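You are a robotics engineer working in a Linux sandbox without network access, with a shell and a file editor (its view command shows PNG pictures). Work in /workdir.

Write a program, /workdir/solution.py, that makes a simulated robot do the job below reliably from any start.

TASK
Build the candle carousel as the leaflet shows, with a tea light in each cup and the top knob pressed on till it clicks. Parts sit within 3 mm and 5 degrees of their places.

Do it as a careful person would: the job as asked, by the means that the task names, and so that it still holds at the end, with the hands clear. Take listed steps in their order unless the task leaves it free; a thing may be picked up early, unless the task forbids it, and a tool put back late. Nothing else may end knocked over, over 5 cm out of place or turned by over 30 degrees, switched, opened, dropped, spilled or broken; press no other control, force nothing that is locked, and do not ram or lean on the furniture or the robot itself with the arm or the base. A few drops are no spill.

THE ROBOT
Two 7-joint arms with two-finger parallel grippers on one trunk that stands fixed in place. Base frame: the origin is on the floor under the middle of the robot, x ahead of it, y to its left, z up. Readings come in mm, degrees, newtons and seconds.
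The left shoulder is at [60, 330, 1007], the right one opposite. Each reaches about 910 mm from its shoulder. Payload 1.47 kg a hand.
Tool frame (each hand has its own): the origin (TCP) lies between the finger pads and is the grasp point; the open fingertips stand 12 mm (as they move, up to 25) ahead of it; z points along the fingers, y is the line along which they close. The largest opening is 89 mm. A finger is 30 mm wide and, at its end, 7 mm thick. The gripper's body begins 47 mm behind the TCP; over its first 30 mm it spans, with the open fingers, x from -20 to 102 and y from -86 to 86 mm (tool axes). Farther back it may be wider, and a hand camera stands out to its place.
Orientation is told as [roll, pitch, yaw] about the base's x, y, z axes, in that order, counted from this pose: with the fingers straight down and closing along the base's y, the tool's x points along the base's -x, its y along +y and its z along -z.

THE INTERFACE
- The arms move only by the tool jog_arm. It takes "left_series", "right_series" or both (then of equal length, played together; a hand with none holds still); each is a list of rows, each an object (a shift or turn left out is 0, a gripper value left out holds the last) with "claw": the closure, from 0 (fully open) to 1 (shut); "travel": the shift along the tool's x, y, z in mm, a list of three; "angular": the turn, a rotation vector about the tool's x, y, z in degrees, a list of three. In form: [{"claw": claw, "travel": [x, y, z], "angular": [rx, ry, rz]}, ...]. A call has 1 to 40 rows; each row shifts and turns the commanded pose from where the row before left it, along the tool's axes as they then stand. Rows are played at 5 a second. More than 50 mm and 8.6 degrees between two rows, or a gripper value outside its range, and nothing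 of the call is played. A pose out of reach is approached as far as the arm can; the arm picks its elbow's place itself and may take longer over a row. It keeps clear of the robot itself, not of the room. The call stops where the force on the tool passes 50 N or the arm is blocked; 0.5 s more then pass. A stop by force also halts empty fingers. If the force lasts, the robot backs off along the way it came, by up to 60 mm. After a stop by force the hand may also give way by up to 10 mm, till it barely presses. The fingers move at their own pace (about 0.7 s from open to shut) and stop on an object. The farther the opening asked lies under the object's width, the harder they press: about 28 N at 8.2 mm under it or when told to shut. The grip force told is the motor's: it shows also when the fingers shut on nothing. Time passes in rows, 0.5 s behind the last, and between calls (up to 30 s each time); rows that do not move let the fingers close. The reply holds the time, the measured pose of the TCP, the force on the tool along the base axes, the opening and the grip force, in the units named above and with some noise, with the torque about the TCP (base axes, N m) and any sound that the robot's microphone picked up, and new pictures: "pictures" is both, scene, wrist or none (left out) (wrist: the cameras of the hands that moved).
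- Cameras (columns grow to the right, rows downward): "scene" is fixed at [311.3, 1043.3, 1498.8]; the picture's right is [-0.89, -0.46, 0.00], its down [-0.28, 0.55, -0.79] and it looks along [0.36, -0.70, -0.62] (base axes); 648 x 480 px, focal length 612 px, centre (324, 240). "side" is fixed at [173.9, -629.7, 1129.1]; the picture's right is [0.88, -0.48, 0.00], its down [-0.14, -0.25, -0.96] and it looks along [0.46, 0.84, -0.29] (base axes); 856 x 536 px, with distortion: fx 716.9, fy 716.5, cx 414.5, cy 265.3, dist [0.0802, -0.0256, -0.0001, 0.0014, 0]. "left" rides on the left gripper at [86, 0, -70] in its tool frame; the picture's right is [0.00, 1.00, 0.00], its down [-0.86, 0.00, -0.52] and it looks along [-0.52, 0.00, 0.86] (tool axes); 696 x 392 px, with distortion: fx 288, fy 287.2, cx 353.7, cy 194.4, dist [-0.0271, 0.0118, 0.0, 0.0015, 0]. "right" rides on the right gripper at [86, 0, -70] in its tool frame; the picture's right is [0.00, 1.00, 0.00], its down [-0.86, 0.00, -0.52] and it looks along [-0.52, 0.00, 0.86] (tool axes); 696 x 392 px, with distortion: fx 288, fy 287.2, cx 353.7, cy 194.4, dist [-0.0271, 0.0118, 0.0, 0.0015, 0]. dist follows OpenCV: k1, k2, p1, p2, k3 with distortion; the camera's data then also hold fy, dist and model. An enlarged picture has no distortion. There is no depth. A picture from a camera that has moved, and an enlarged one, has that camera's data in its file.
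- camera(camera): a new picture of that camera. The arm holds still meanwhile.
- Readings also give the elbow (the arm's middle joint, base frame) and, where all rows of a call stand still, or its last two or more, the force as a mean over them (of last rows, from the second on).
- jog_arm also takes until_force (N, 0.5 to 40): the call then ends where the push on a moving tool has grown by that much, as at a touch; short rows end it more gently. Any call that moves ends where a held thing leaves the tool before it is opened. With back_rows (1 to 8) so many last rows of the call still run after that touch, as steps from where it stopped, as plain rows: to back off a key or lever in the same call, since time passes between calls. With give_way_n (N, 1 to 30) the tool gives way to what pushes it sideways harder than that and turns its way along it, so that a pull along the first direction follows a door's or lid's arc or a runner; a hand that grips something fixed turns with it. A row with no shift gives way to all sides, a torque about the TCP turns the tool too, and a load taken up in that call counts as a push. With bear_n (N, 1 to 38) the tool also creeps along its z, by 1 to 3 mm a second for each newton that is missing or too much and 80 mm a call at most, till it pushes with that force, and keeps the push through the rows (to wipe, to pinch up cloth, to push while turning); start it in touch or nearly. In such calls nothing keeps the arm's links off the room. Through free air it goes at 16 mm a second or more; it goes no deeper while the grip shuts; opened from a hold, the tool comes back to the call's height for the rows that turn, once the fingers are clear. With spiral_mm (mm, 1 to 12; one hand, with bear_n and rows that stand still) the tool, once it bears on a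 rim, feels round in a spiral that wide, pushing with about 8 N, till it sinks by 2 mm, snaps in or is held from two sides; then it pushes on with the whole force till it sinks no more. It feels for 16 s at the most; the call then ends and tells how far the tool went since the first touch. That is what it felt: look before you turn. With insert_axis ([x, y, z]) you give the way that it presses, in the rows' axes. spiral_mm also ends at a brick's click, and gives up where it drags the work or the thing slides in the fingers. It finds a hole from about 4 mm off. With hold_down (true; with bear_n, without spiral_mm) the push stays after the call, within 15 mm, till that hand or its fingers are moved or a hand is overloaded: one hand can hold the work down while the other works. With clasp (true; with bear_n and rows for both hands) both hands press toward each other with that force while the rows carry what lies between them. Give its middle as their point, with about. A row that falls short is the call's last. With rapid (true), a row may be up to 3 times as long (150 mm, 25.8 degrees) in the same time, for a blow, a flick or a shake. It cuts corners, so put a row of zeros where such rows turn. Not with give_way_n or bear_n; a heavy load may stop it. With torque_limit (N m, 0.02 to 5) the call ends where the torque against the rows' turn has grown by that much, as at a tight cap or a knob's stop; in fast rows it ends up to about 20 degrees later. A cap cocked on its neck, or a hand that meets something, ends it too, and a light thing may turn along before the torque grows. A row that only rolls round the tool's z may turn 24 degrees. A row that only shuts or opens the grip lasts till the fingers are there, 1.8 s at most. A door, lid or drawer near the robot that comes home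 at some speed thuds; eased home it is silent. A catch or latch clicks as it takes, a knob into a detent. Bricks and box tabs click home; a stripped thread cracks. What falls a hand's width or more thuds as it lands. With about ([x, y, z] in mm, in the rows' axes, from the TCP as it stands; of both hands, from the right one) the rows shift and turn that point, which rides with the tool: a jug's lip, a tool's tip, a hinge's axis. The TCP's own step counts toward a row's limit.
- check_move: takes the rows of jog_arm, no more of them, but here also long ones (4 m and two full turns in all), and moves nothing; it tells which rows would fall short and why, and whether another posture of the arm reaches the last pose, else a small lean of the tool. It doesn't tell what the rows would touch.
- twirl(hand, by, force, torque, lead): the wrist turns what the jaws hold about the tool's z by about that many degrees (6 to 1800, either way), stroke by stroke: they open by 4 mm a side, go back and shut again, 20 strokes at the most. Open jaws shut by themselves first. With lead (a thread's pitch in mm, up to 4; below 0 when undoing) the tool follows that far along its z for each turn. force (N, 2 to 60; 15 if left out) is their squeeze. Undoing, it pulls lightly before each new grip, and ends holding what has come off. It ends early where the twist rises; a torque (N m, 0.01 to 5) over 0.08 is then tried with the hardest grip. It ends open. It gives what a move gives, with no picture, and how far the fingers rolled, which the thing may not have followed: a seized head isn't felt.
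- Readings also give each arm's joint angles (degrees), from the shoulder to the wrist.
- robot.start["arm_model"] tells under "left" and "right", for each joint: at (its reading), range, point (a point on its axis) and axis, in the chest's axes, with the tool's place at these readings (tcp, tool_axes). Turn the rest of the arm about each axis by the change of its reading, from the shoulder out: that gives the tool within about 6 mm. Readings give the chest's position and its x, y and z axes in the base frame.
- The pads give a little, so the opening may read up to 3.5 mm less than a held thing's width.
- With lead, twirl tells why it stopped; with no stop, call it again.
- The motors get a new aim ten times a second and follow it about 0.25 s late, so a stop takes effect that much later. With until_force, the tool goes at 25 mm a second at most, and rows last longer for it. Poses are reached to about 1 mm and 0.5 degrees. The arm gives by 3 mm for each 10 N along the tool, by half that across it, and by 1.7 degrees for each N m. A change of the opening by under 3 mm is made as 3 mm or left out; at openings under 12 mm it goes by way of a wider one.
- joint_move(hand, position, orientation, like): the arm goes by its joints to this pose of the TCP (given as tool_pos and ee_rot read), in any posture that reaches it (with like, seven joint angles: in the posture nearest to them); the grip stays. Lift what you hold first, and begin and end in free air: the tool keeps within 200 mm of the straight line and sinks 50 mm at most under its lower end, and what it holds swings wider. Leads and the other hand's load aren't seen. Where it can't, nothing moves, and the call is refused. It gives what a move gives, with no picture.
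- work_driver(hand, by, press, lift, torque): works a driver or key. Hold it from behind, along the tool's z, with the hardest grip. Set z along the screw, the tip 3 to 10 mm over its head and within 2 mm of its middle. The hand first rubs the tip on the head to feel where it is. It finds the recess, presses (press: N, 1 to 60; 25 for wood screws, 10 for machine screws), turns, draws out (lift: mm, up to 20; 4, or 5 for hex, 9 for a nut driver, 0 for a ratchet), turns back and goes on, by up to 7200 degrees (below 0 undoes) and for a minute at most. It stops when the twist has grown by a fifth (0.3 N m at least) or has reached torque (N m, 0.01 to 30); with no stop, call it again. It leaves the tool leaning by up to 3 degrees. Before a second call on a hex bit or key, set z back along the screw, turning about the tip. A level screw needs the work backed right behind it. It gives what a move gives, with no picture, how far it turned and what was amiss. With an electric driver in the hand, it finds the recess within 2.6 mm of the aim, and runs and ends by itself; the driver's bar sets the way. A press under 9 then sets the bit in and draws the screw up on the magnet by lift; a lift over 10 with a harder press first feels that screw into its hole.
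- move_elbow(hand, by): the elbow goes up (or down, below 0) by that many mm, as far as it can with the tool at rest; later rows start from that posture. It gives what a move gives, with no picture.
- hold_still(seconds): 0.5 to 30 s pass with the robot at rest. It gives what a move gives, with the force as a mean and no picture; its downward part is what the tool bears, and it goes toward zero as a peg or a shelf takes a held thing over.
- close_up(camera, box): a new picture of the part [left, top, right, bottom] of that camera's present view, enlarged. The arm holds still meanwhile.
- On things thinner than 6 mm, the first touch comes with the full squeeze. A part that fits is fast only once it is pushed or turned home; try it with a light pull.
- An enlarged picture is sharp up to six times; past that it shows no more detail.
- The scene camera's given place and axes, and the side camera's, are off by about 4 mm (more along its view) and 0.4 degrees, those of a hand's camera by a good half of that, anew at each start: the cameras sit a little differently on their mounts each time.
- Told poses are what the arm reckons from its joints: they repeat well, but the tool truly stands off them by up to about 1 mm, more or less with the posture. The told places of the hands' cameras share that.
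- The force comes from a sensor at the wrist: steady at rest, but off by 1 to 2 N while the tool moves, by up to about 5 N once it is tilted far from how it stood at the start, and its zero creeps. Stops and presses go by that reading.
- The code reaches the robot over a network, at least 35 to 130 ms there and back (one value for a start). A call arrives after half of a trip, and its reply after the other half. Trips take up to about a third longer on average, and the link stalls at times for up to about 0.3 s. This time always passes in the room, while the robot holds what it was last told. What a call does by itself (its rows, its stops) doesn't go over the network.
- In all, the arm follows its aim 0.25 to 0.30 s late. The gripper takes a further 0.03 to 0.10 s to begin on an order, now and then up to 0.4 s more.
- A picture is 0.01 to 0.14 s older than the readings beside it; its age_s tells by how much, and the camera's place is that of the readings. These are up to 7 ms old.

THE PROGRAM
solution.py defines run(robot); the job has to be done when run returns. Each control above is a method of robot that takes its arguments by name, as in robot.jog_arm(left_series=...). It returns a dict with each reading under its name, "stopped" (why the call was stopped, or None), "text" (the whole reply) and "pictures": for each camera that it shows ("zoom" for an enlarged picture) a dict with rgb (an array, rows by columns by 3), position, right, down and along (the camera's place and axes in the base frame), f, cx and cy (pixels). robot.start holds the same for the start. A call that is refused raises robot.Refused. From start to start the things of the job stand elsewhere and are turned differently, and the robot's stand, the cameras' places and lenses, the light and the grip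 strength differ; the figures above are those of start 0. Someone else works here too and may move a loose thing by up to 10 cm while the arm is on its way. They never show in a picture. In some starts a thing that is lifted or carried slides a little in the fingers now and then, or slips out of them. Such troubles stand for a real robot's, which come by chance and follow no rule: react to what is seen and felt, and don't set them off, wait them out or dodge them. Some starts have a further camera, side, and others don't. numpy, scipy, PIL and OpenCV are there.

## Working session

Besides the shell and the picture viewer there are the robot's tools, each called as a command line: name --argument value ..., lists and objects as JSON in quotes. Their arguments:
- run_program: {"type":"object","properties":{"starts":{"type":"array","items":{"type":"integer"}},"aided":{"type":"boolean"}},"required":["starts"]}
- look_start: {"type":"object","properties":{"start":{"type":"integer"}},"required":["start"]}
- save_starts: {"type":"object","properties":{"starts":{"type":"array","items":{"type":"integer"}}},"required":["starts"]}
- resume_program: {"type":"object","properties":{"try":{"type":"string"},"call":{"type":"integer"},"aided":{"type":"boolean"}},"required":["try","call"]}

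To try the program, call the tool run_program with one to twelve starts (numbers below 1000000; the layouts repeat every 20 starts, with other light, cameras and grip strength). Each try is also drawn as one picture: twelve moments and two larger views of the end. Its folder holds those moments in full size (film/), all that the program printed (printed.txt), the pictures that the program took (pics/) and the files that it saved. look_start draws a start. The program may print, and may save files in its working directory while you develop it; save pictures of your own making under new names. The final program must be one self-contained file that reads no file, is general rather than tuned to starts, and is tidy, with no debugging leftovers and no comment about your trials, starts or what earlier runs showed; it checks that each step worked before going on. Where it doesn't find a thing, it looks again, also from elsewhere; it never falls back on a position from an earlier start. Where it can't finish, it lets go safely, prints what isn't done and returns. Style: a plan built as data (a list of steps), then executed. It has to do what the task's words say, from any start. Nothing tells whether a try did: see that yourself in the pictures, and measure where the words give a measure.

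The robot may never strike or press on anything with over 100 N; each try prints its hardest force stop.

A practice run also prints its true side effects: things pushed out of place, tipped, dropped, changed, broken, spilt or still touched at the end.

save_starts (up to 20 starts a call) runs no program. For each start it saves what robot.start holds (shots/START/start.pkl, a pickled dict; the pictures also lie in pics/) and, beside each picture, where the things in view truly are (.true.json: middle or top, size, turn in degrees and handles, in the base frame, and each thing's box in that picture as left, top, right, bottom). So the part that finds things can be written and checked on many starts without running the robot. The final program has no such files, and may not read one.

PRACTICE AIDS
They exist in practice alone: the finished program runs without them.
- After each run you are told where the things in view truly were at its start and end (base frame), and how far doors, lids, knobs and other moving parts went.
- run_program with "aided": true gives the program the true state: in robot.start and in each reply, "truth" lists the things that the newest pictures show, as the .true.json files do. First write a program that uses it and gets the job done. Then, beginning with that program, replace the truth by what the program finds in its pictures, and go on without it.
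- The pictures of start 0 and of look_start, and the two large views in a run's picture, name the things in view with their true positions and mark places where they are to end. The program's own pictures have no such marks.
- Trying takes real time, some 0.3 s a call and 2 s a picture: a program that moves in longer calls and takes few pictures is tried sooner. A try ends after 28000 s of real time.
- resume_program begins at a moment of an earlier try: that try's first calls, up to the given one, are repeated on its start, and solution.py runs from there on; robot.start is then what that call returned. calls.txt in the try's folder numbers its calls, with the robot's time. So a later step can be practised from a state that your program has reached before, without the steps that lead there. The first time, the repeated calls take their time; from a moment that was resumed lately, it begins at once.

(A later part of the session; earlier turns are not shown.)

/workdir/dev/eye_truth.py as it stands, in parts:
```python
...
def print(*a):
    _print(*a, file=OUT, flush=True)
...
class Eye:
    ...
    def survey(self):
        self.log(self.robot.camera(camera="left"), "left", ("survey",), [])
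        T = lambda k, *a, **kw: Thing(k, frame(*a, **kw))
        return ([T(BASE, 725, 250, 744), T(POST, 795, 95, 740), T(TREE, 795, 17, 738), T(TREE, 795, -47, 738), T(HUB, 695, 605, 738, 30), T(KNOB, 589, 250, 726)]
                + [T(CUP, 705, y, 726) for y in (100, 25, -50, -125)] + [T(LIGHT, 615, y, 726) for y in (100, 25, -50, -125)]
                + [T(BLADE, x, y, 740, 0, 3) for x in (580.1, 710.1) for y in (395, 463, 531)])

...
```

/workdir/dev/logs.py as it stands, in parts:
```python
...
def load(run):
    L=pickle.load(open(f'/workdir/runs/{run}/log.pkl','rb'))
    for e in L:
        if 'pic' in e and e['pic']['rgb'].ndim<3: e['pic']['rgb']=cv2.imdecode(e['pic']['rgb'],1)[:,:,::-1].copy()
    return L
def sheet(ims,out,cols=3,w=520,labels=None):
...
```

```bash
cd /workdir && cat dev/job.py dev/eye_truth.py dev/logs.py dev/fake.py
```

```text
# ---------------------------------------------------------------------------- the job

SEATS = {POST: (BASE, [frame()]),
         TREE: (BASE, [frame(y=y) for y in (-74, 74)]),
         CUP: (BASE, [frame(x, y, -5) for x in (-45, 45) for y in (-45, 45)]),
         LIGHT: (CUP, [frame(z=1)]),
         HUB: (POST, [frame(z=155, yaw=30)]),
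         BLADE: (HUB, [frame(z=14, yaw=yaw) @ frame(x=30) for yaw in range(0, 360, 60)]),
         KNOB: (HUB, [frame(z=14)])}
LIFT = {POST: 90, TREE: 65, CUP: 45, LIGHT: 45, HUB: 45, BLADE: 45, KNOB: 45}
PEEK = {POST: (0, 0, 22), TREE: (0, 0, 22), CUP: (0, 0, 25), LIGHT: (0, 0, 30), HUB: (-50, 0, 45),
        BLADE: (0, 22, 42), KNOB: (-25, 0, 35)}


class Builder:
    def __init__(self, robot):
        self.robot = robot
        self.arm = Arm(robot)
        self.reach = self.arm.reach
        self.eye = Eye(robot, self.arm)
        self.things = []

    @property
    def held(self):
        return next((thing for thing in self.things if thing.host is self.arm), None)

    def space(self, width, without=(), load=None):
        things = [t for t in self.things if t.host is not self.arm and t not in without]
        return Space(self.reach, things, width, load)

    def travel(self, goal):
        t0 = time.time()
        legs = self.space(self.arm.width, load=self.held).route(self.arm.stance, goal)
        print("    route", np.array([room for _, room in legs]), round(time.time() - t0, 1))
        for stance, room in legs:
            self.arm.move(stance, stride=max(8.0, 1.85 * room))

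    def begin(self):
        start = self.robot.start
        self.robot.joint_move(hand="right", position=[400, -650, 1050], orientation=[0, 0, -45], like=start["right_joint angles"])
        self.arm.unfold(np.r_[self.reach.shoulder + [540, -50, 0], 0, 31])
        self.eye.calibrate()
        self.arm.grip(FULL_OPENING)
        self.things = self.eye.survey()

    def next_seat(self, kind):
        host_kind, seats = SEATS[kind]
        taken = [(t.host, t.seat) for t in self.things if t.kind is kind]
        hosts = [t for t in self.things if t.kind is host_kind and (t.seat is not None or t is self.things[0])]
        free = [(host, i) for host in hosts for i in range(len(seats)) if (host, i) not in taken]
        spot = lambda seat: (seat[0].pose @ seats[seat[1]])[:3, 3]
        if kind is not BLADE:
            return max(free, key=lambda seat: norm(spot(seat) - self.reach.shoulder))
        store = np.mean([t.position for t in self.things if t.kind is kind and t.seat is None], axis=0)
        return max(free, key=lambda seat: ((seat[0], (seat[1] + 3) % 6) in taken, norm(spot(seat) - store)))

    def best_stance(self, kind, pose, grip, space, rise):
        """The roomiest stance that holds a part of this kind at this pose, with its ease."""
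        bearing = self.reach.bearing(pose[:3, 3])
        if kind.period:
            yaws = yaw_of(pose) + np.arange(0, 360, kind.period)
        else:
            yaws = bearing + np.arange(-160, 161, 4)
        best = (-np.inf, None)
        for yaw in sorted(yaws, key=lambda yaw: abs(wrap(yaw - bearing))):
            stance = self.reach.stance_of(upright(pose, yaw) @ inverse(grip))
            ease = space.ease([shifted(stance, up=up) for up in np.linspace(0, rise, 3)])
            if ease - abs(wrap(yaw - bearing)) / 80 * (not kind.period) > best[0]:
                best = (ease - abs(wrap(yaw - bearing)) / 80 * (not kind.period), stance)
            if best[0] >= Space.ROOMY - abs(wrap(yaw - bearing)) / 80:
                break
        return best

    def supports(self, host):
        return [host, host.host] if host.kind in (CUP, HUB) else [host]

    def choose(self, kind, parts, host, seat):
        target = host.pose @ SEATS[kind][1][seat]
        width = kind.width + kind.gape
        space = self.space(kind.width + kind.let_go, self.supports(host))
        options = []
        for rank, tilt in enumerate(kind.tilts):
            grip = grip_for(kind, tilt)
            placing = self.best_stance(kind, target, grip, space, kind.depth + 20)[0]
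            for part in parts:
                picking, stance = self.best_stance(kind, part.pose, grip, self.space(width, [part]), LIFT[kind])
                score = min(picking, placing, 8) - 0.4 * rank - norm(part.position - target[:3, 3]) / 100
                options.append((score, min(picking, placing), part, tilt))
        score, ease, part, tilt = max(options, key=lambda option: option[0])
        print(kind.name, "from", part.position, "to", target[:3, 3], "tilt", tilt, "ease", round(ease, 1), "t", self.arm.reply["clock"])
        if ease < 1:
            raise Setback("no grip")
        return part, tilt

    def pick(self, part, tilt):
        kind, arm = part.kind, self.arm
        grip, width = grip_for(kind, tilt), min(kind.width + kind.gape, FULL_OPENING)
        for _ in range(3):
            stance = self.best_stance(kind, part.pose, grip, self.space(width, [part]), LIFT[kind])[1]
            self.travel(shifted(stance, up=LIFT[kind]))
            if abs(arm.width - width) > 3:
                arm.grip(width)
            before = part.position
            self.eye.measure(part, self.things, "hover")
            if norm(part.position - before) < 6:
                break
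        stance = self.reach.stance_of(upright(part.pose, stance[3]) @ inverse(grip))
        arm.move(shifted(stance, up=kind.top - kind.pad_low + 8), stride=14)
        if arm.lower(stance[2], force=8, stride=5):
            raise Setback("touched on the way down")
        if kind is not BLADE:
            part.place = upright(part.pose, stance[3])
        arm.grip(max(kind.width - 9, 0))
        print("    gripped", arm.width, arm.force, np.round(arm.reply["left_joint angles"]))
        if abs(arm.width - kind.width) > 3.5:
            raise Setback("not gripped")
        part.place, part.host = inverse(arm.pose) @ part.pose, arm
        self.eye.measure(part, self.things, "gripped")
        arm.move(shifted(arm.stance, up=16), stride=4)
        arm.move(shifted(arm.stance, up=29), stride=14)

    def stance_over(self, part, target, heading):
        grip, tip = part.place, [0, 0, part.kind.tip]
        stance = self.reach.stance_of(upright(target, heading) @ inverse(grip))
        stance[:3] += apply(target, tip) - apply(hand_frame(stance) @ grip, tip)
        return stance

    def place(self, part, host, seat):
        kind, arm = part.kind, self.arm
        local = SEATS[kind][1][seat]
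        space = self.space(kind.width + kind.let_go, self.supports(host))
        ease, stance = self.best_stance(kind, host.pose @ local, part.place, space, kind.depth + 20)
        print("    place", stance, round(ease, 1))
        ahead, side, up = PEEK[kind]
        space = self.space(arm.width, load=part)
        peeks = [shifted(stance, ahead, sign * side, up) + [0, 0, 0, 0, tilt] for tilt in (0, 6, 12) for sign in (1, -1)]
        self.travel(max(peeks, key=lambda peek: min(space.ease([peek]), 6)))
        self.eye.measure(part, self.things, "held")
        self.eye.measure(host, self.things, "host")
        target = host.pose @ local
        heading = stance[3] + (wrap(yaw_of(target) - stance[3], kind.period) if kind.period else 0)
        stance = self.stance_over(part, target, heading)
        short = max(0.0, kind.depth - kind.pad_low + 0.5) if kind is LIGHT else -1.0
        arm.move(shifted(stance, up=kind.depth + 10), stride=10)
        arm.move(shifted(stance, up=kind.depth + 3), stride=4)
        print("    entry error", arm.pose[:3, 3] - shifted(stance, up=kind.depth + 3)[:3], np.round(arm.reply["left_joint angles"]), arm.force)
        for force in (6, 12):
            met = arm.lower(stance[2] + short, force=force, stride=1.5)
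            gap = arm.height - stance[2] - max(short, 0)
            print("    lowered", met, "gap", round(gap, 1), arm.pose[:2, 3] - stance[:2], arm.force, self.extras())
            if gap < 1.5:
                break
        if kind is KNOB:
            for force in (15, 25, 35):
                met = arm.lower(stance[2] - 8, force=force, stride=1.0)
                print("    pressed", force, met, "gap", round(arm.height - stance[2], 1), arm.force, self.extras())
        self.eye.measure(part, self.things, "seated")
        arm.grip(min(kind.width + kind.let_go, FULL_OPENING))
        part.host, part.seat = host, seat
        part.put(upright(target, heading) if kind.period else target)
        arm.move(shifted(arm.stance, up=max(kind.top - kind.pad_low + 12, 30)), stride=10)
        self.eye.measure(part, self.things, "placed")
        if kind is BLADE:
            self.eye.measure(host, self.things, "after")

    def extras(self):
        return {k: v for k, v in self.arm.reply.items() if not k.startswith(("left_", "right_", "chest", "stopped", "left joints")) and k not in ("text", "pictures", "clock", "truth")}

    def fit(self, kind):
        host, seat = self.next_seat(kind)
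        part, tilt = self.choose(kind, [t for t in self.things if t.kind is kind and t.seat is None], host, seat)
        self.pick(part, tilt)
        self.place(part, host, seat)


def run(robot):
    b = Builder(robot)
    try:
        b.begin()
        order = [b.things[i] for i in (1, 2, 3, 6, 10, 7, 11, 8, 12, 9, 13, 4, 14, 15, 16, 17)]
        for kind in KINDS[1:]:
            for _ in range(kind.count):
                for attempt in range(3):
                    try:
                        b.fit(kind)
                        break
                    except Setback as trouble:
                        print("SETBACK", trouble, b.arm.reply["clock"], b.arm.stance, b.extras(), "held", b.held and b.held.kind.name)
                        lost = b.held
                        b.eye.log(robot.camera(camera="left"), "left", ("trouble",), b.things)
                        if lost:
                            b.things[b.things.index(lost)] = Thing(BASE, frame(2000, 0, 0), None, None)
                            b.things[-1:] = b.things[-1:]
                        else:
                            b.arm.move(shifted(b.arm.stance, up=40))
                        b.travel(np.r_[b.reach.shoulder + [540, -50, 0], 0, 31])
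                        b.arm.grip(FULL_OPENING)
                        b.eye.log(robot.camera(camera="left"), "left", ("survey",), b.things)
                        r = robot.camera(camera="scene")
                        b.eye.log(r, "scene", ("scene",), b.things)
                        if len(r["truth"]) == 16:
                            for t, tr in zip(order, r["truth"]):
                                d = tr["centre"] - apply(t.pose, CENTRE[t.kind.name][1])
                                if t is lost:
                                    print("LOST", tr)
                                elif norm(d) > 4:
                                    print("MOVED", tr, d)
                                    t.put(frame(*d) @ t.pose)
                        if lost:
                            if kind in (POST, HUB):
                                return
                            break
                    except ValueError:
                        break
        b.travel(np.r_[b.reach.shoulder + [480, -50, 40], 0, 31])
        print("END", b.arm.reply["clock"])
    finally:
        pickle.dump(LOG, open("log.pkl", "wb"))


import pickle, time
np.set_printoptions(precision=1, suppress=True, linewidth=170)
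LOG = []
OUT = open('out.txt', 'w')
_print = print
def print(*a):
    _print(*a, file=OUT, flush=True)
CENTRE = {"post": ("carousel post", [0, 0, 83.5]), "tree": ("wooden tree", [0, 0, 22.5]), "cup": ("candle cup", [0, 0, 6.5]),
          "tea light": ("tea light", [0, 0, 8]), "hub": ("fan hub", [0, 0, 7]), "blade": ("fan blade", [38, 0, 4]), "knob": ("knob", [0, 0, 11]), "base": ("base", [0, 0, -9])}


class Eye:
    def __init__(self, robot, arm):
        self.robot, self.arm = robot, arm
        self.lens = robot.start["pictures"]["left"]
        c = self.lens
        T = np.eye(4); T[:3, :3] = np.c_[c["right"], c["down"], c["along"]]; T[:3, 3] = c["position"]
        self.mount = inverse(arm.pose) @ T

    def zoom(self, points, tag, things=()):
        c = self.lens
        P = apply(inverse(self.arm.pose @ self.mount), points)
        u = P[:, :2] / P[:, 2:] * c["f"] + [c["cx"], c["cy"]]
        size = np.array(c["rgb"].shape[1::-1])
        scale = np.clip(((u.max(0) - u.min(0)) / size).max(), 1 / 5, 1)
        mid = np.clip((u.max(0) + u.min(0)) / 2, size * scale / 2, size * (1 - scale / 2))
        r = self.robot.close_up(camera="left", box=[int(v) for v in np.r_[mid - size * scale / 2, mid + size * scale / 2]])
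        self.log(r, "zoom", tag, things)
        return r

    def log(self, r, cam, tag, things):
        pic = dict(r["pictures"][cam]); pic["rgb"] = cv2.imencode(".png", pic["rgb"][:, :, ::-1])[1]
        ix = {id(t): i for i, t in enumerate(things)}
        LOG.append(dict(tag=tag, pic=pic, hand=self.arm.pose, width=self.arm.width, truth=r.get("truth"), clock=self.arm.reply["clock"],
                        things=[(t.kind.name, t.place.copy(), "hand" if t.host is self.arm else ix.get(id(t.host)), t.seat) for t in things]))

    def calibrate(self):
        for w in (88.8, 50, 16):
            self.arm.grip(w)
            self.zoom(apply(self.arm.pose, np.vstack([outline(p) for p in fingers(w)[[0, 4]] * [1, 1, 1, 1.2, 3, 1.1, 1]])), ("fingers", w))

    def survey(self):
        self.log(self.robot.camera(camera="left"), "left", ("survey",), [])
        T = lambda k, *a, **kw: Thing(k, frame(*a, **kw))
        return ([T(BASE, 725, 250, 744), T(POST, 795, 95, 740), T(TREE, 795, 17, 738), T(TREE, 795, -47, 738), T(HUB, 695, 605, 738, 30), T(KNOB, 589, 250, 726)]
                + [T(CUP, 705, y, 726) for y in (100, 25, -50, -125)] + [T(LIGHT, 615, y, 726) for y in (100, 25, -50, -125)]
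                + [T(BLADE, x, y, 740, 0, 3) for x in (580.1, 710.1) for y in (395, 463, 531)])

    def measure(self, thing, things, tag=""):
        pts = apply(thing.pose, np.vstack([outline(p + [0, 0, 0, 8, 8, 0, 0]) for p in thing.kind.prisms]))
        r = self.zoom(pts, (tag, things.index(thing)), things)
        name, c = CENTRE[thing.kind.name]
        mine = apply(thing.pose, c)
        tr = r.get("truth") or []
        tr = [t for t in (tr["things"] if isinstance(tr, dict) else tr) if name in t["name"]]
        if not tr or things.index(thing) in (18, 19):
            print("   ", tag, thing.kind.name, "no truth")
            return True
        t = min(tr, key=lambda t: norm(mine - t["centre"]))
        d = np.array(t["centre"]) - mine
        if norm(d) > 30:
            print("   ", tag, thing.kind.name, "far", d)
            return True
        print("   ", tag, thing.kind.name, "truth-mine", d, "yaw", t["yaw"], round(yaw_of(thing.pose), 1), "tilt", t["tilt"])
        if norm(d) > 2.5:
            thing.put(frame(*d) @ thing.pose)
        if thing.kind is HUB and thing.seat is not None:
            thing.put(upright(thing.pose, yaw_of(thing.pose) + wrap(t["yaw"] - yaw_of(thing.pose), 60)))
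            if norm(d) > 1.3:
                print("HUB OFF")
        return True
import pickle, cv2, numpy as np
def load(run):
    L=pickle.load(open(f'/workdir/runs/{run}/log.pkl','rb'))
    for e in L:
        if 'pic' in e and e['pic']['rgb'].ndim<3: e['pic']['rgb']=cv2.imdecode(e['pic']['rgb'],1)[:,:,::-1].copy()
    return L
def sheet(ims,out,cols=3,w=520,labels=None):
    ims=[cv2.resize(i,(w,int(i.shape[0]*w/i.shape[1])),interpolation=cv2.INTER_AREA) for i in ims]
    H=max(i.shape[0] for i in ims); rows=(len(ims)+cols-1)//cols
    M=np.zeros((H*rows,w*cols,3),np.uint8)
    for k,i in enumerate(ims):
        i=i.copy()
        if labels: cv2.putText(i,str(labels[k]),(3,14),0,.45,(255,0,255),1)
        M[H*(k//cols):H*(k//cols)+i.shape[0],w*(k%cols):w*(k%cols+1)]=i
    cv2.imwrite(out,M[:,:,::-1])
"""A kinematic stand-in for the robot: checks the planning without the simulator."""
import pickle, sys, numpy as np, time
sys.path.insert(0,'/workdir')
import solution as S
from scipy.spatial.transform import Rotation
class Fake:
    class Refused(Exception): pass
    def __init__(s):
        s.start=pickle.load(open('/workdir/shots/0/start.pkl','rb')); s.T=np.eye(4); s.w=88.8; s.t=0
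    def reply(s):
        r=dict(s.start); r['left_tool_pos']=s.T[:3,3].tolist(); r['left_ee_rot']=Rotation.from_matrix(s.T[:3,:3]@S.READING_ZERO).as_euler('xyz',degrees=True).tolist()
        r['left_width']=s.w; r['clock']=round(s.t,1); r['pictures']={'zoom':s.start['pictures']['left'],'left':s.start['pictures']['left']}; r.pop('arm_model'); return r
    def joint_move(s,hand,position,orientation,like):
        if hand=='left': s.T[:3,3]=position; s.T[:3,:3]=Rotation.from_euler('xyz',orientation,degrees=True).as_matrix()@S.READING_ZERO
        return s.reply()
    def jog_arm(s,left_series,**k):
        assert len(left_series)<=40
        for row in left_series:
            D=np.eye(4); D[:3,3]=row.get('travel',[0,0,0]); D[:3,:3]=Rotation.from_rotvec(row.get('angular',[0,0,0]),degrees=True).as_matrix()
            assert np.linalg.norm(D[:3,3])<=50 and np.linalg.norm(row.get('angular',[0,0,0]))<=8.6,row
            s.T=s.T@D; s.t+=.2
            if 'claw' in row:
                w=89.5*(1-row['claw']); s.w=min(w,88.8) if w>s.w or not any(abs(w-max(k.width-9,0))<.01 for k in S.KINDS[1:]) else w+9
        s.t+=.6; return s.reply()
    def camera(s,camera): return s.reply()
    def close_up(s,camera,box): return s.reply()
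t=time.time(); S.run(Fake()); print('cpu',time.time()-t)
```

```bash
cd /workdir/dev && cat vis.py && python3 -c "
from logs import *
L=load('014_start9')
print(len(L))
for i,e in enumerate(L): print(i,e['tag'],e['pic']['rgb'].shape,round(e['pic']['f']),round(e['width'],1), end=' | ')
print(L[0]['pic'].keys()); print(L[3]['pic'].keys())
cv2.imwrite('/tmp/survey.png',cv2.resize(L[3]['pic']['rgb'][:,:,::-1],None,fx=2,fy=2,interpolation=cv2.INTER_CUBIC))
sheet([e['pic']['rgb'] for e in L[:3]+L[4:16]],'/tmp/s1.png',3,600,[e['tag'] for e in L[:3]+L[4:16]])
"
```

```text
import json, numpy as np, cv2
np.set_printoptions(precision=2,suppress=True,linewidth=170)
def load(path):
    path=path.replace('.png','')
    c=json.load(open(path+'.json'))
    for k in ('position','right','down','along','dist'):
        if k in c: c[k]=np.array(c[k],float)
    c['rgb']=cv2.imread(path+'.png')[:,:,::-1].copy()
    return c
def proj(c,P):
    d=np.asarray(P,float)-c['position']; z=d@c['along']
    x=(d@c['right'])/z; y=(d@c['down'])/z
    if 'dist' in c:
        k1,k2,p1,p2,k3=c['dist']; r2=x*x+y*y; s=1+k1*r2+k2*r2**2+k3*r2**3
        x,y=x*s+2*p1*x*y+p2*(r2+2*x*x),y*s+p1*(r2+2*y*y)+2*p2*x*y
    return np.stack([c['cx']+c['f']*x,c['cy']+c.get('fy',c['f'])*y],-1)
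def plane(c,O,U,V,ur,vr,s,grid=10):
    "picture of the plane O+uU+vV, u to the right, v up, s px/mm"
    u=np.arange(ur[0]*s,ur[1]*s)/s; v=np.arange(vr[1]*s,vr[0]*s,-1)/s
    P=np.array(O,float)+u[None,:,None]*np.array(U,float)+v[:,None,None]*np.array(V,float)
    m=proj(c,P).astype(np.float32)-0.5
    im=cv2.remap(c['rgb'],m[...,0],m[...,1],cv2.INTER_CUBIC)
    if grid:
        ov=im.copy()
        for a in range(int(np.ceil(ur[0]/grid))*grid,int(ur[1]),grid):
            x=int(round((a-ur[0])*s)); cv2.line(ov,(x,0),(x,im.shape[0]),(0,0,255),1)
        for a in range(int(np.ceil(vr[0]/grid))*grid,int(vr[1]),grid):
            y=int(round((vr[1]-a)*s)); cv2.line(ov,(0,y),(im.shape[1],y),(0,0,255),1)
        im=cv2.addWeighted(im,.7,ov,.3,0)
        for a in range(int(np.ceil(ur[0]/grid))*grid,int(ur[1]),grid):
            cv2.putText(im,str(a),(int((a-ur[0])*s)+1,10),0,.33,(255,0,255),1)
        for a in range(int(np.ceil(vr[0]/grid))*grid,int(vr[1]),grid):
            cv2.putText(im,str(a),(0,int((vr[1]-a)*s)-1),0,.33,(255,0,255),1)
    return im
def facing(c,O,ur,vr,s,grid=10):
    d=np.array(O,float)-c['position']; U=np.cross(d,[0,0,1.]); U/=np.linalg.norm(U)
    return plane(c,O,U,[0,0,1],ur,vr,s,grid)
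def save(f,*ims,vert=False):
    if vert:
        W=max(i.shape[1] for i in ims); M=np.vstack([np.pad(i,((0,0),(0,W-i.shape[1]),(0,0))) for i in ims])
    else:
        H=max(i.shape[0] for i in ims); M=np.hstack([np.pad(i,((0,H-i.shape[0]),(0,0),(0,0))) for i in ims])
    cv2.imwrite(f,M[:,:,::-1])
128
0 ('fingers', 88.8) (390, 696, 3) 400 88.7 | 1 ('fingers', 50) (390, 696, 3) 659 50.0 | 2 ('fingers', 16) (390, 696, 3) 676 16.0 | 3 ('survey',) (392, 696, 3) 288 88.4 | 4 ('hover', 1) (390, 696, 3) 1296 42.8 | 5 ('gripped', 1) (390, 696, 3) 516 14.8 | 6 ('held', 1) (390, 696, 3) 516 14.8 | 7 ('host', 0) (390, 696, 3) 477 14.8 | 8 ('seated', 1) (390, 696, 3) 516 14.8 | 9 ('placed', 1) (390, 696, 3) 1343 38.9 | 10 ('hover', 2) (390, 696, 3) 1342 41.6 | 11 ('gripped', 2) (390, 696, 3) 794 25.9 | 12 ('held', 2) (390, 696, 3) 794 25.9 | 13 ('host', 0) (390, 696, 3) 293 25.9 | 14 ('seated', 2) (390, 696, 3) 794 25.9 | 15 ('placed', 2) (390, 696, 3) 1409 33.7 | 16 ('hover', 3) (390, 696, 3) 1342 41.6 | 17 ('gripped', 3) (390, 696, 3) 799 25.9 | 18 ('held', 3) (390, 696, 3) 799 25.9 | 19 ('host', 0) (390, 696, 3) 284 25.9 | 20 ('seated', 3) (390, 696, 3) 799 25.9 | 21 ('placed', 3) (390, 696, 3) 1308 33.7 | 22 ('hover', 6) (390, 696, 3) 1012 60.5 | 23 ('gripped', 6) (390, 696, 3) 851 41.9 | 24 ('held', 6) (390, 696, 3) 851 41.9 | 25 ('host', 0) (390, 696, 3) 282 41.9 | 26 ('seated', 6) (390, 696, 3) 852 41.9 | 27 ('placed', 6) (390, 696, 3) 967 50.0 | 28 ('hover', 7) (390, 696, 3) 1012 59.9 | 29 ('gripped', 7) (390, 696, 3) 902 42.8 | 30 ('held', 7) (390, 696, 3) 902 42.8 | 31 ('host', 0) (390, 696, 3) 404 42.8 | 32 ('seated', 7) (390, 696, 3) 902 42.8 | 33 ('placed', 7) (390, 696, 3) 994 50.0 | 34 ('hover', 8) (390, 696, 3) 1030 59.9 | 35 ('gripped', 8) (390, 696, 3) 873 42.8 |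 36 ('held', 8) (390, 696, 3) 873 42.8 | 37 ('host', 0) (390, 696, 3) 282 42.8 | 38 ('seated', 8) (390, 696, 3) 873 42.8 | 39 ('placed', 8) (390, 696, 3) 1021 50.0 | 40 ('hover', 9) (390, 696, 3) 1001 59.9 | 41 ('gripped', 9) (390, 696, 3) 826 42.8 | 42 ('held', 9) (390, 696, 3) 826 42.8 | 43 ('host', 0) (390, 696, 3) 282 42.8 | 44 ('seated', 9) (390, 696, 3) 826 42.8 | 45 ('placed', 9) (390, 696, 3) 949 49.7 | 46 ('hover', 10) (390, 696, 3) 1113 54.7 | 47 ('gripped', 10) (390, 696, 3) 901 37.6 | 48 ('held', 10) (390, 696, 3) 901 37.6 | 49 ('host', 6) (390, 696, 3) 1001 37.6 | 50 ('seated', 10) (390, 696, 3) 901 37.6 | 51 ('placed', 10) (390, 696, 3) 1059 45.2 | 52 ('hover', 11) (390, 696, 3) 1070 55.3 | 53 ('gripped', 11) (390, 696, 3) 940 37.3 | 54 ('held', 11) (390, 696, 3) 940 37.3 | 55 ('host', 7) (390, 696, 3) 1021 37.3 | 56 ('seated', 11) (390, 696, 3) 940 37.3 | 57 ('placed', 11) (390, 696, 3) 1081 45.2 | 58 ('hover', 12) (390, 696, 3) 1070 55.3 | 59 ('gripped', 12) (390, 696, 3) 948 36.7 | 60 ('held', 12) (390, 696, 3) 948 36.7 | 61 ('host', 8) (390, 696, 3) 1003 36.7 | 62 ('seated', 12) (390, 696, 3) 948 36.7 | 63 ('placed', 12) (390, 696, 3) 1050 46.1 | 64 ('hover', 13) (390, 696, 3) 1060 54.7 | 65 ('trouble',) (392, 696, 3) 288 28.1 | 66 ('survey',) (392, 696, 3) 288 88.7 | 67 ('scene',) (480, 648, 3) 655 88.7 | 68 ('hover', 13) (390, 696, 3) 1185 54.7 | 69 ('gripped', 13) (390, 696, 3) 894 36.7 | 70 ('held', 13) (390, 696, 3) 894 36.7 | 71 ('host', 9) (390, 696, 3) 1002 36.7 | 72 ('seated', 13) (390, 696, 3) 894 36.7 | 73 ('placed', 13) (390, 696, 3) 1069 46.1 | 74 ('hover', 4) (390, 696, 3) 625 88.4 | 75 ('gripped', 4) (390, 696, 3) 460 80.8 | 76 ('held', 4) (390, 696, 3) 460 80.8 | 77 ('host', 1) (390, 696, 3) 1293 80.8 | 78 ('seated', 4) (390, 696, 3) 460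 80.8 | 79 ('placed', 4) (390, 696, 3) 572 88.4 | 80 ('hover', 17) (390, 696, 3) 485 24.5 | 81 ('gripped', 17) (390, 696, 3) 367 7.9 | 82 ('held', 17) (390, 696, 3) 367 7.9 | 83 ('host', 4) (390, 696, 3) 774 7.9 | 84 ('seated', 17) (390, 696, 3) 367 7.9 | 85 ('placed', 17) (390, 696, 3) 451 12.8 | 86 ('after', 4) (390, 696, 3) 738 12.8 | 87 ('hover', 18) (390, 696, 3) 482 23.9 | 88 ('gripped', 18) (390, 696, 3) 364 7.9 | 89 ('held', 18) (390, 696, 3) 364 7.9 | 90 ('host', 4) (390, 696, 3) 770 7.9 | 91 ('seated', 18) (390, 696, 3) 364 7.9 | 92 ('placed', 18) (390, 696, 3) 443 12.8 | 93 ('after', 4) (390, 696, 3) 729 12.8 | 94 ('hover', 14) (390, 696, 3) 498 23.9 | 95 ('gripped', 14) (390, 696, 3) 365 7.9 | 96 ('held', 14) (390, 696, 3) 365 7.9 | 97 ('host', 4) (390, 696, 3) 793 7.9 | 98 ('seated', 14) (390, 696, 3) 365 7.9 | 99 ('placed', 14) (390, 696, 3) 454 12.8 | 100 ('after', 4) (390, 696, 3) 753 12.8 | 101 ('hover', 15) (390, 696, 3) 489 23.9 | 102 ('gripped', 15) (390, 696, 3) 371 7.9 | 103 ('held', 15) (390, 696, 3) 371 7.9 | 104 ('host', 4) (390, 696, 3) 816 7.9 | 105 ('seated', 15) (390, 696, 3) 374 7.9 | 106 ('placed', 15) (390, 696, 3) 454 12.8 | 107 ('after', 4) (390, 696, 3) 781 12.8 | 108 ('hover', 19) (390, 696, 3) 491 23.9 | 109 ('gripped', 19) (390, 696, 3) 366 7.9 | 110 ('held', 19) (390, 696, 3) 366 7.9 | 111 ('host', 4) (390, 696, 3) 771 7.9 | 112 ('seated', 19) (390, 696, 3) 366 7.9 | 113 ('placed', 19) (390, 696, 3) 447 12.8 | 114 ('after', 4) (390, 696, 3) 734 12.8 | 115 ('hover', 16) (390, 696, 3) 500 23.9 | 116 ('gripped', 16) (390, 696, 3) 367 7.9 | 117 ('held', 16) (390, 696, 3) 367 7.9 | 118 ('host', 4) (390, 696, 3) 755 7.9 | 119 ('seated', 16) (390, 696, 3) 367 7.9 | 120 ('placed', 16) (390, 696, 3) 453 12.8 | 121 ('after', 4) (390, 696, 3)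 714 12.8 | 122 ('hover', 5) (390, 696, 3) 1412 34.7 | 123 ('gripped', 5) (390, 696, 3) 1235 16.4 | 124 ('held', 5) (390, 696, 3) 1235 16.4 | 125 ('host', 4) (390, 696, 3) 581 16.4 | 126 ('seated', 5) (390, 696, 3) 1235 16.4 | 127 ('placed', 5) (390, 696, 3) 1281 22.0 | dict_keys(['position', 'right', 'down', 'along', 'f', 'cx', 'cy', 'age_s', 'rgb'])
dict_keys(['position', 'right', 'down', 'along', 'f', 'cx', 'cy', 'fy', 'dist', 'model', 'age_s', 'rgb'])
```

View /tmp/survey.png

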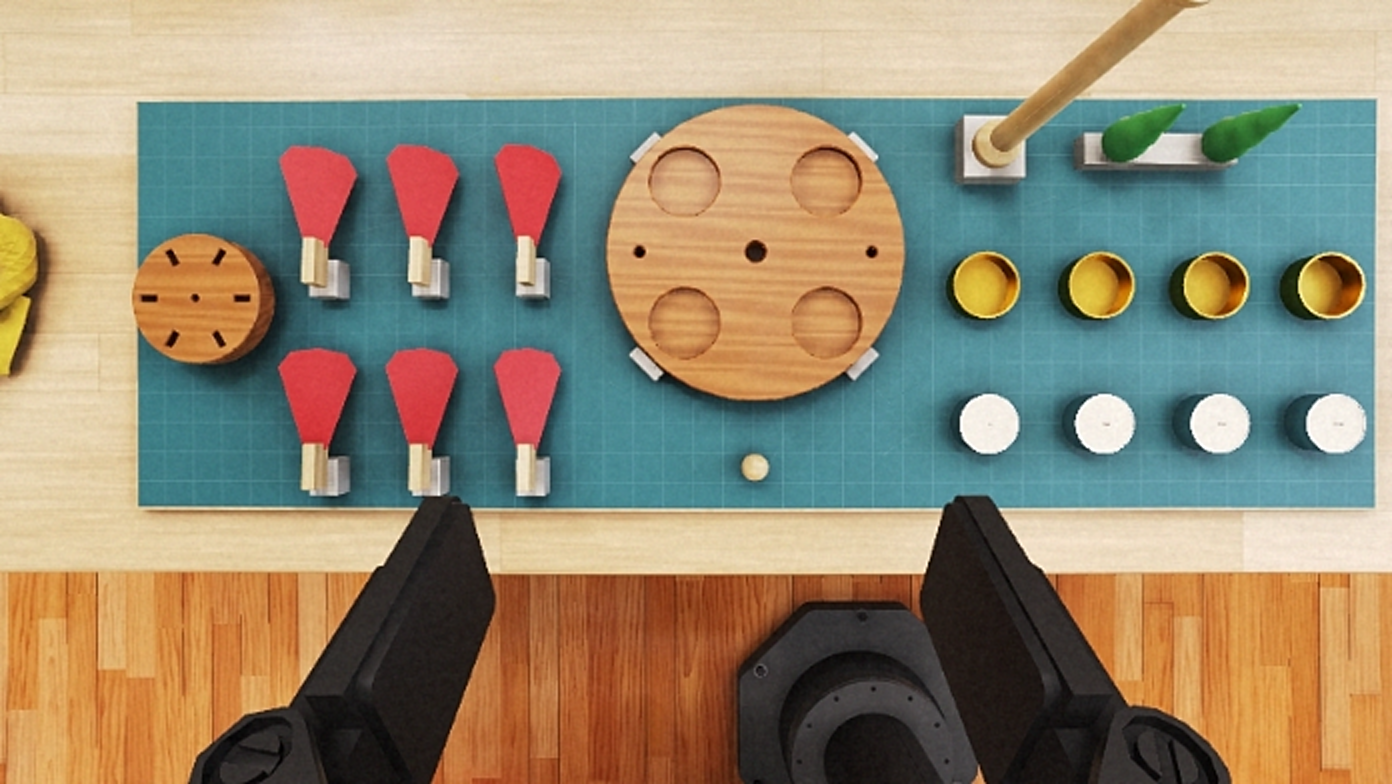

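View /tmp/s1.png

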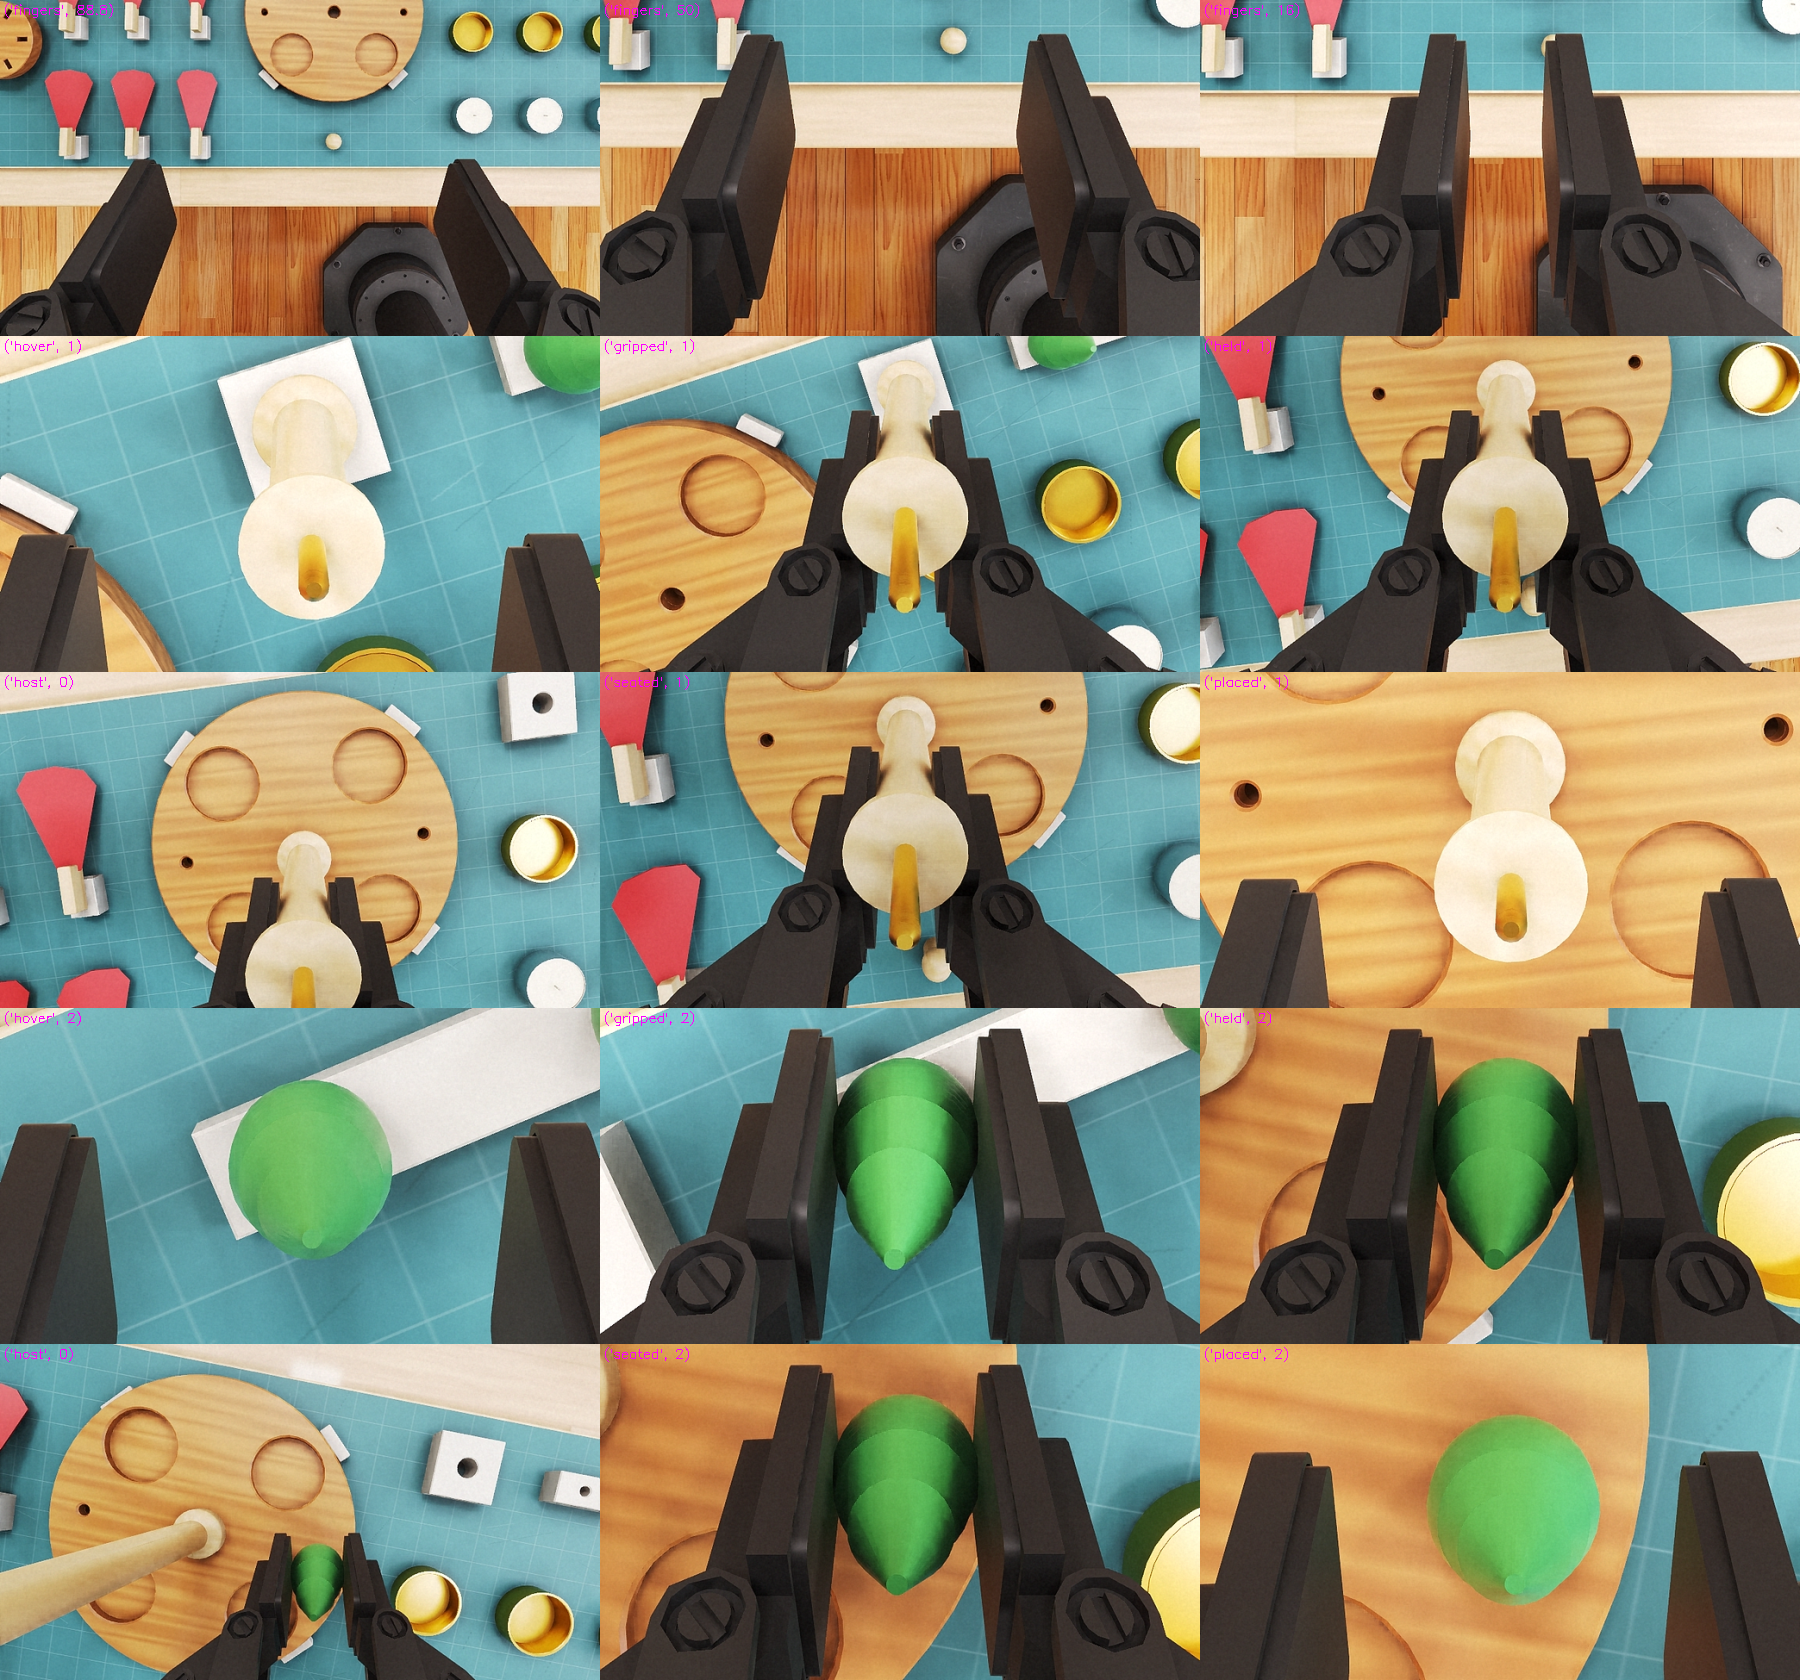

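```bash
cd /workdir/dev && python3 -c "
from logs import *
L=load('014_start9')
I=[22,23,24,25,26,27,46,48,49,50,51,53,74,75,76,77,78,79]
sheet([L[i]['pic']['rgb'] for i in I],'/tmp/s1.png',3,560,[L[i]['tag'] for i in I])
I=[80,81,82,83,84,85,115,117,118,119,120,121,122,123,124,125,126,127]
sheet([L[i]['pic']['rgb'] for i in I],'/tmp/s2.png',3,560,[L[i]['tag'] for i in I])
"
```

```text
(no output)
```

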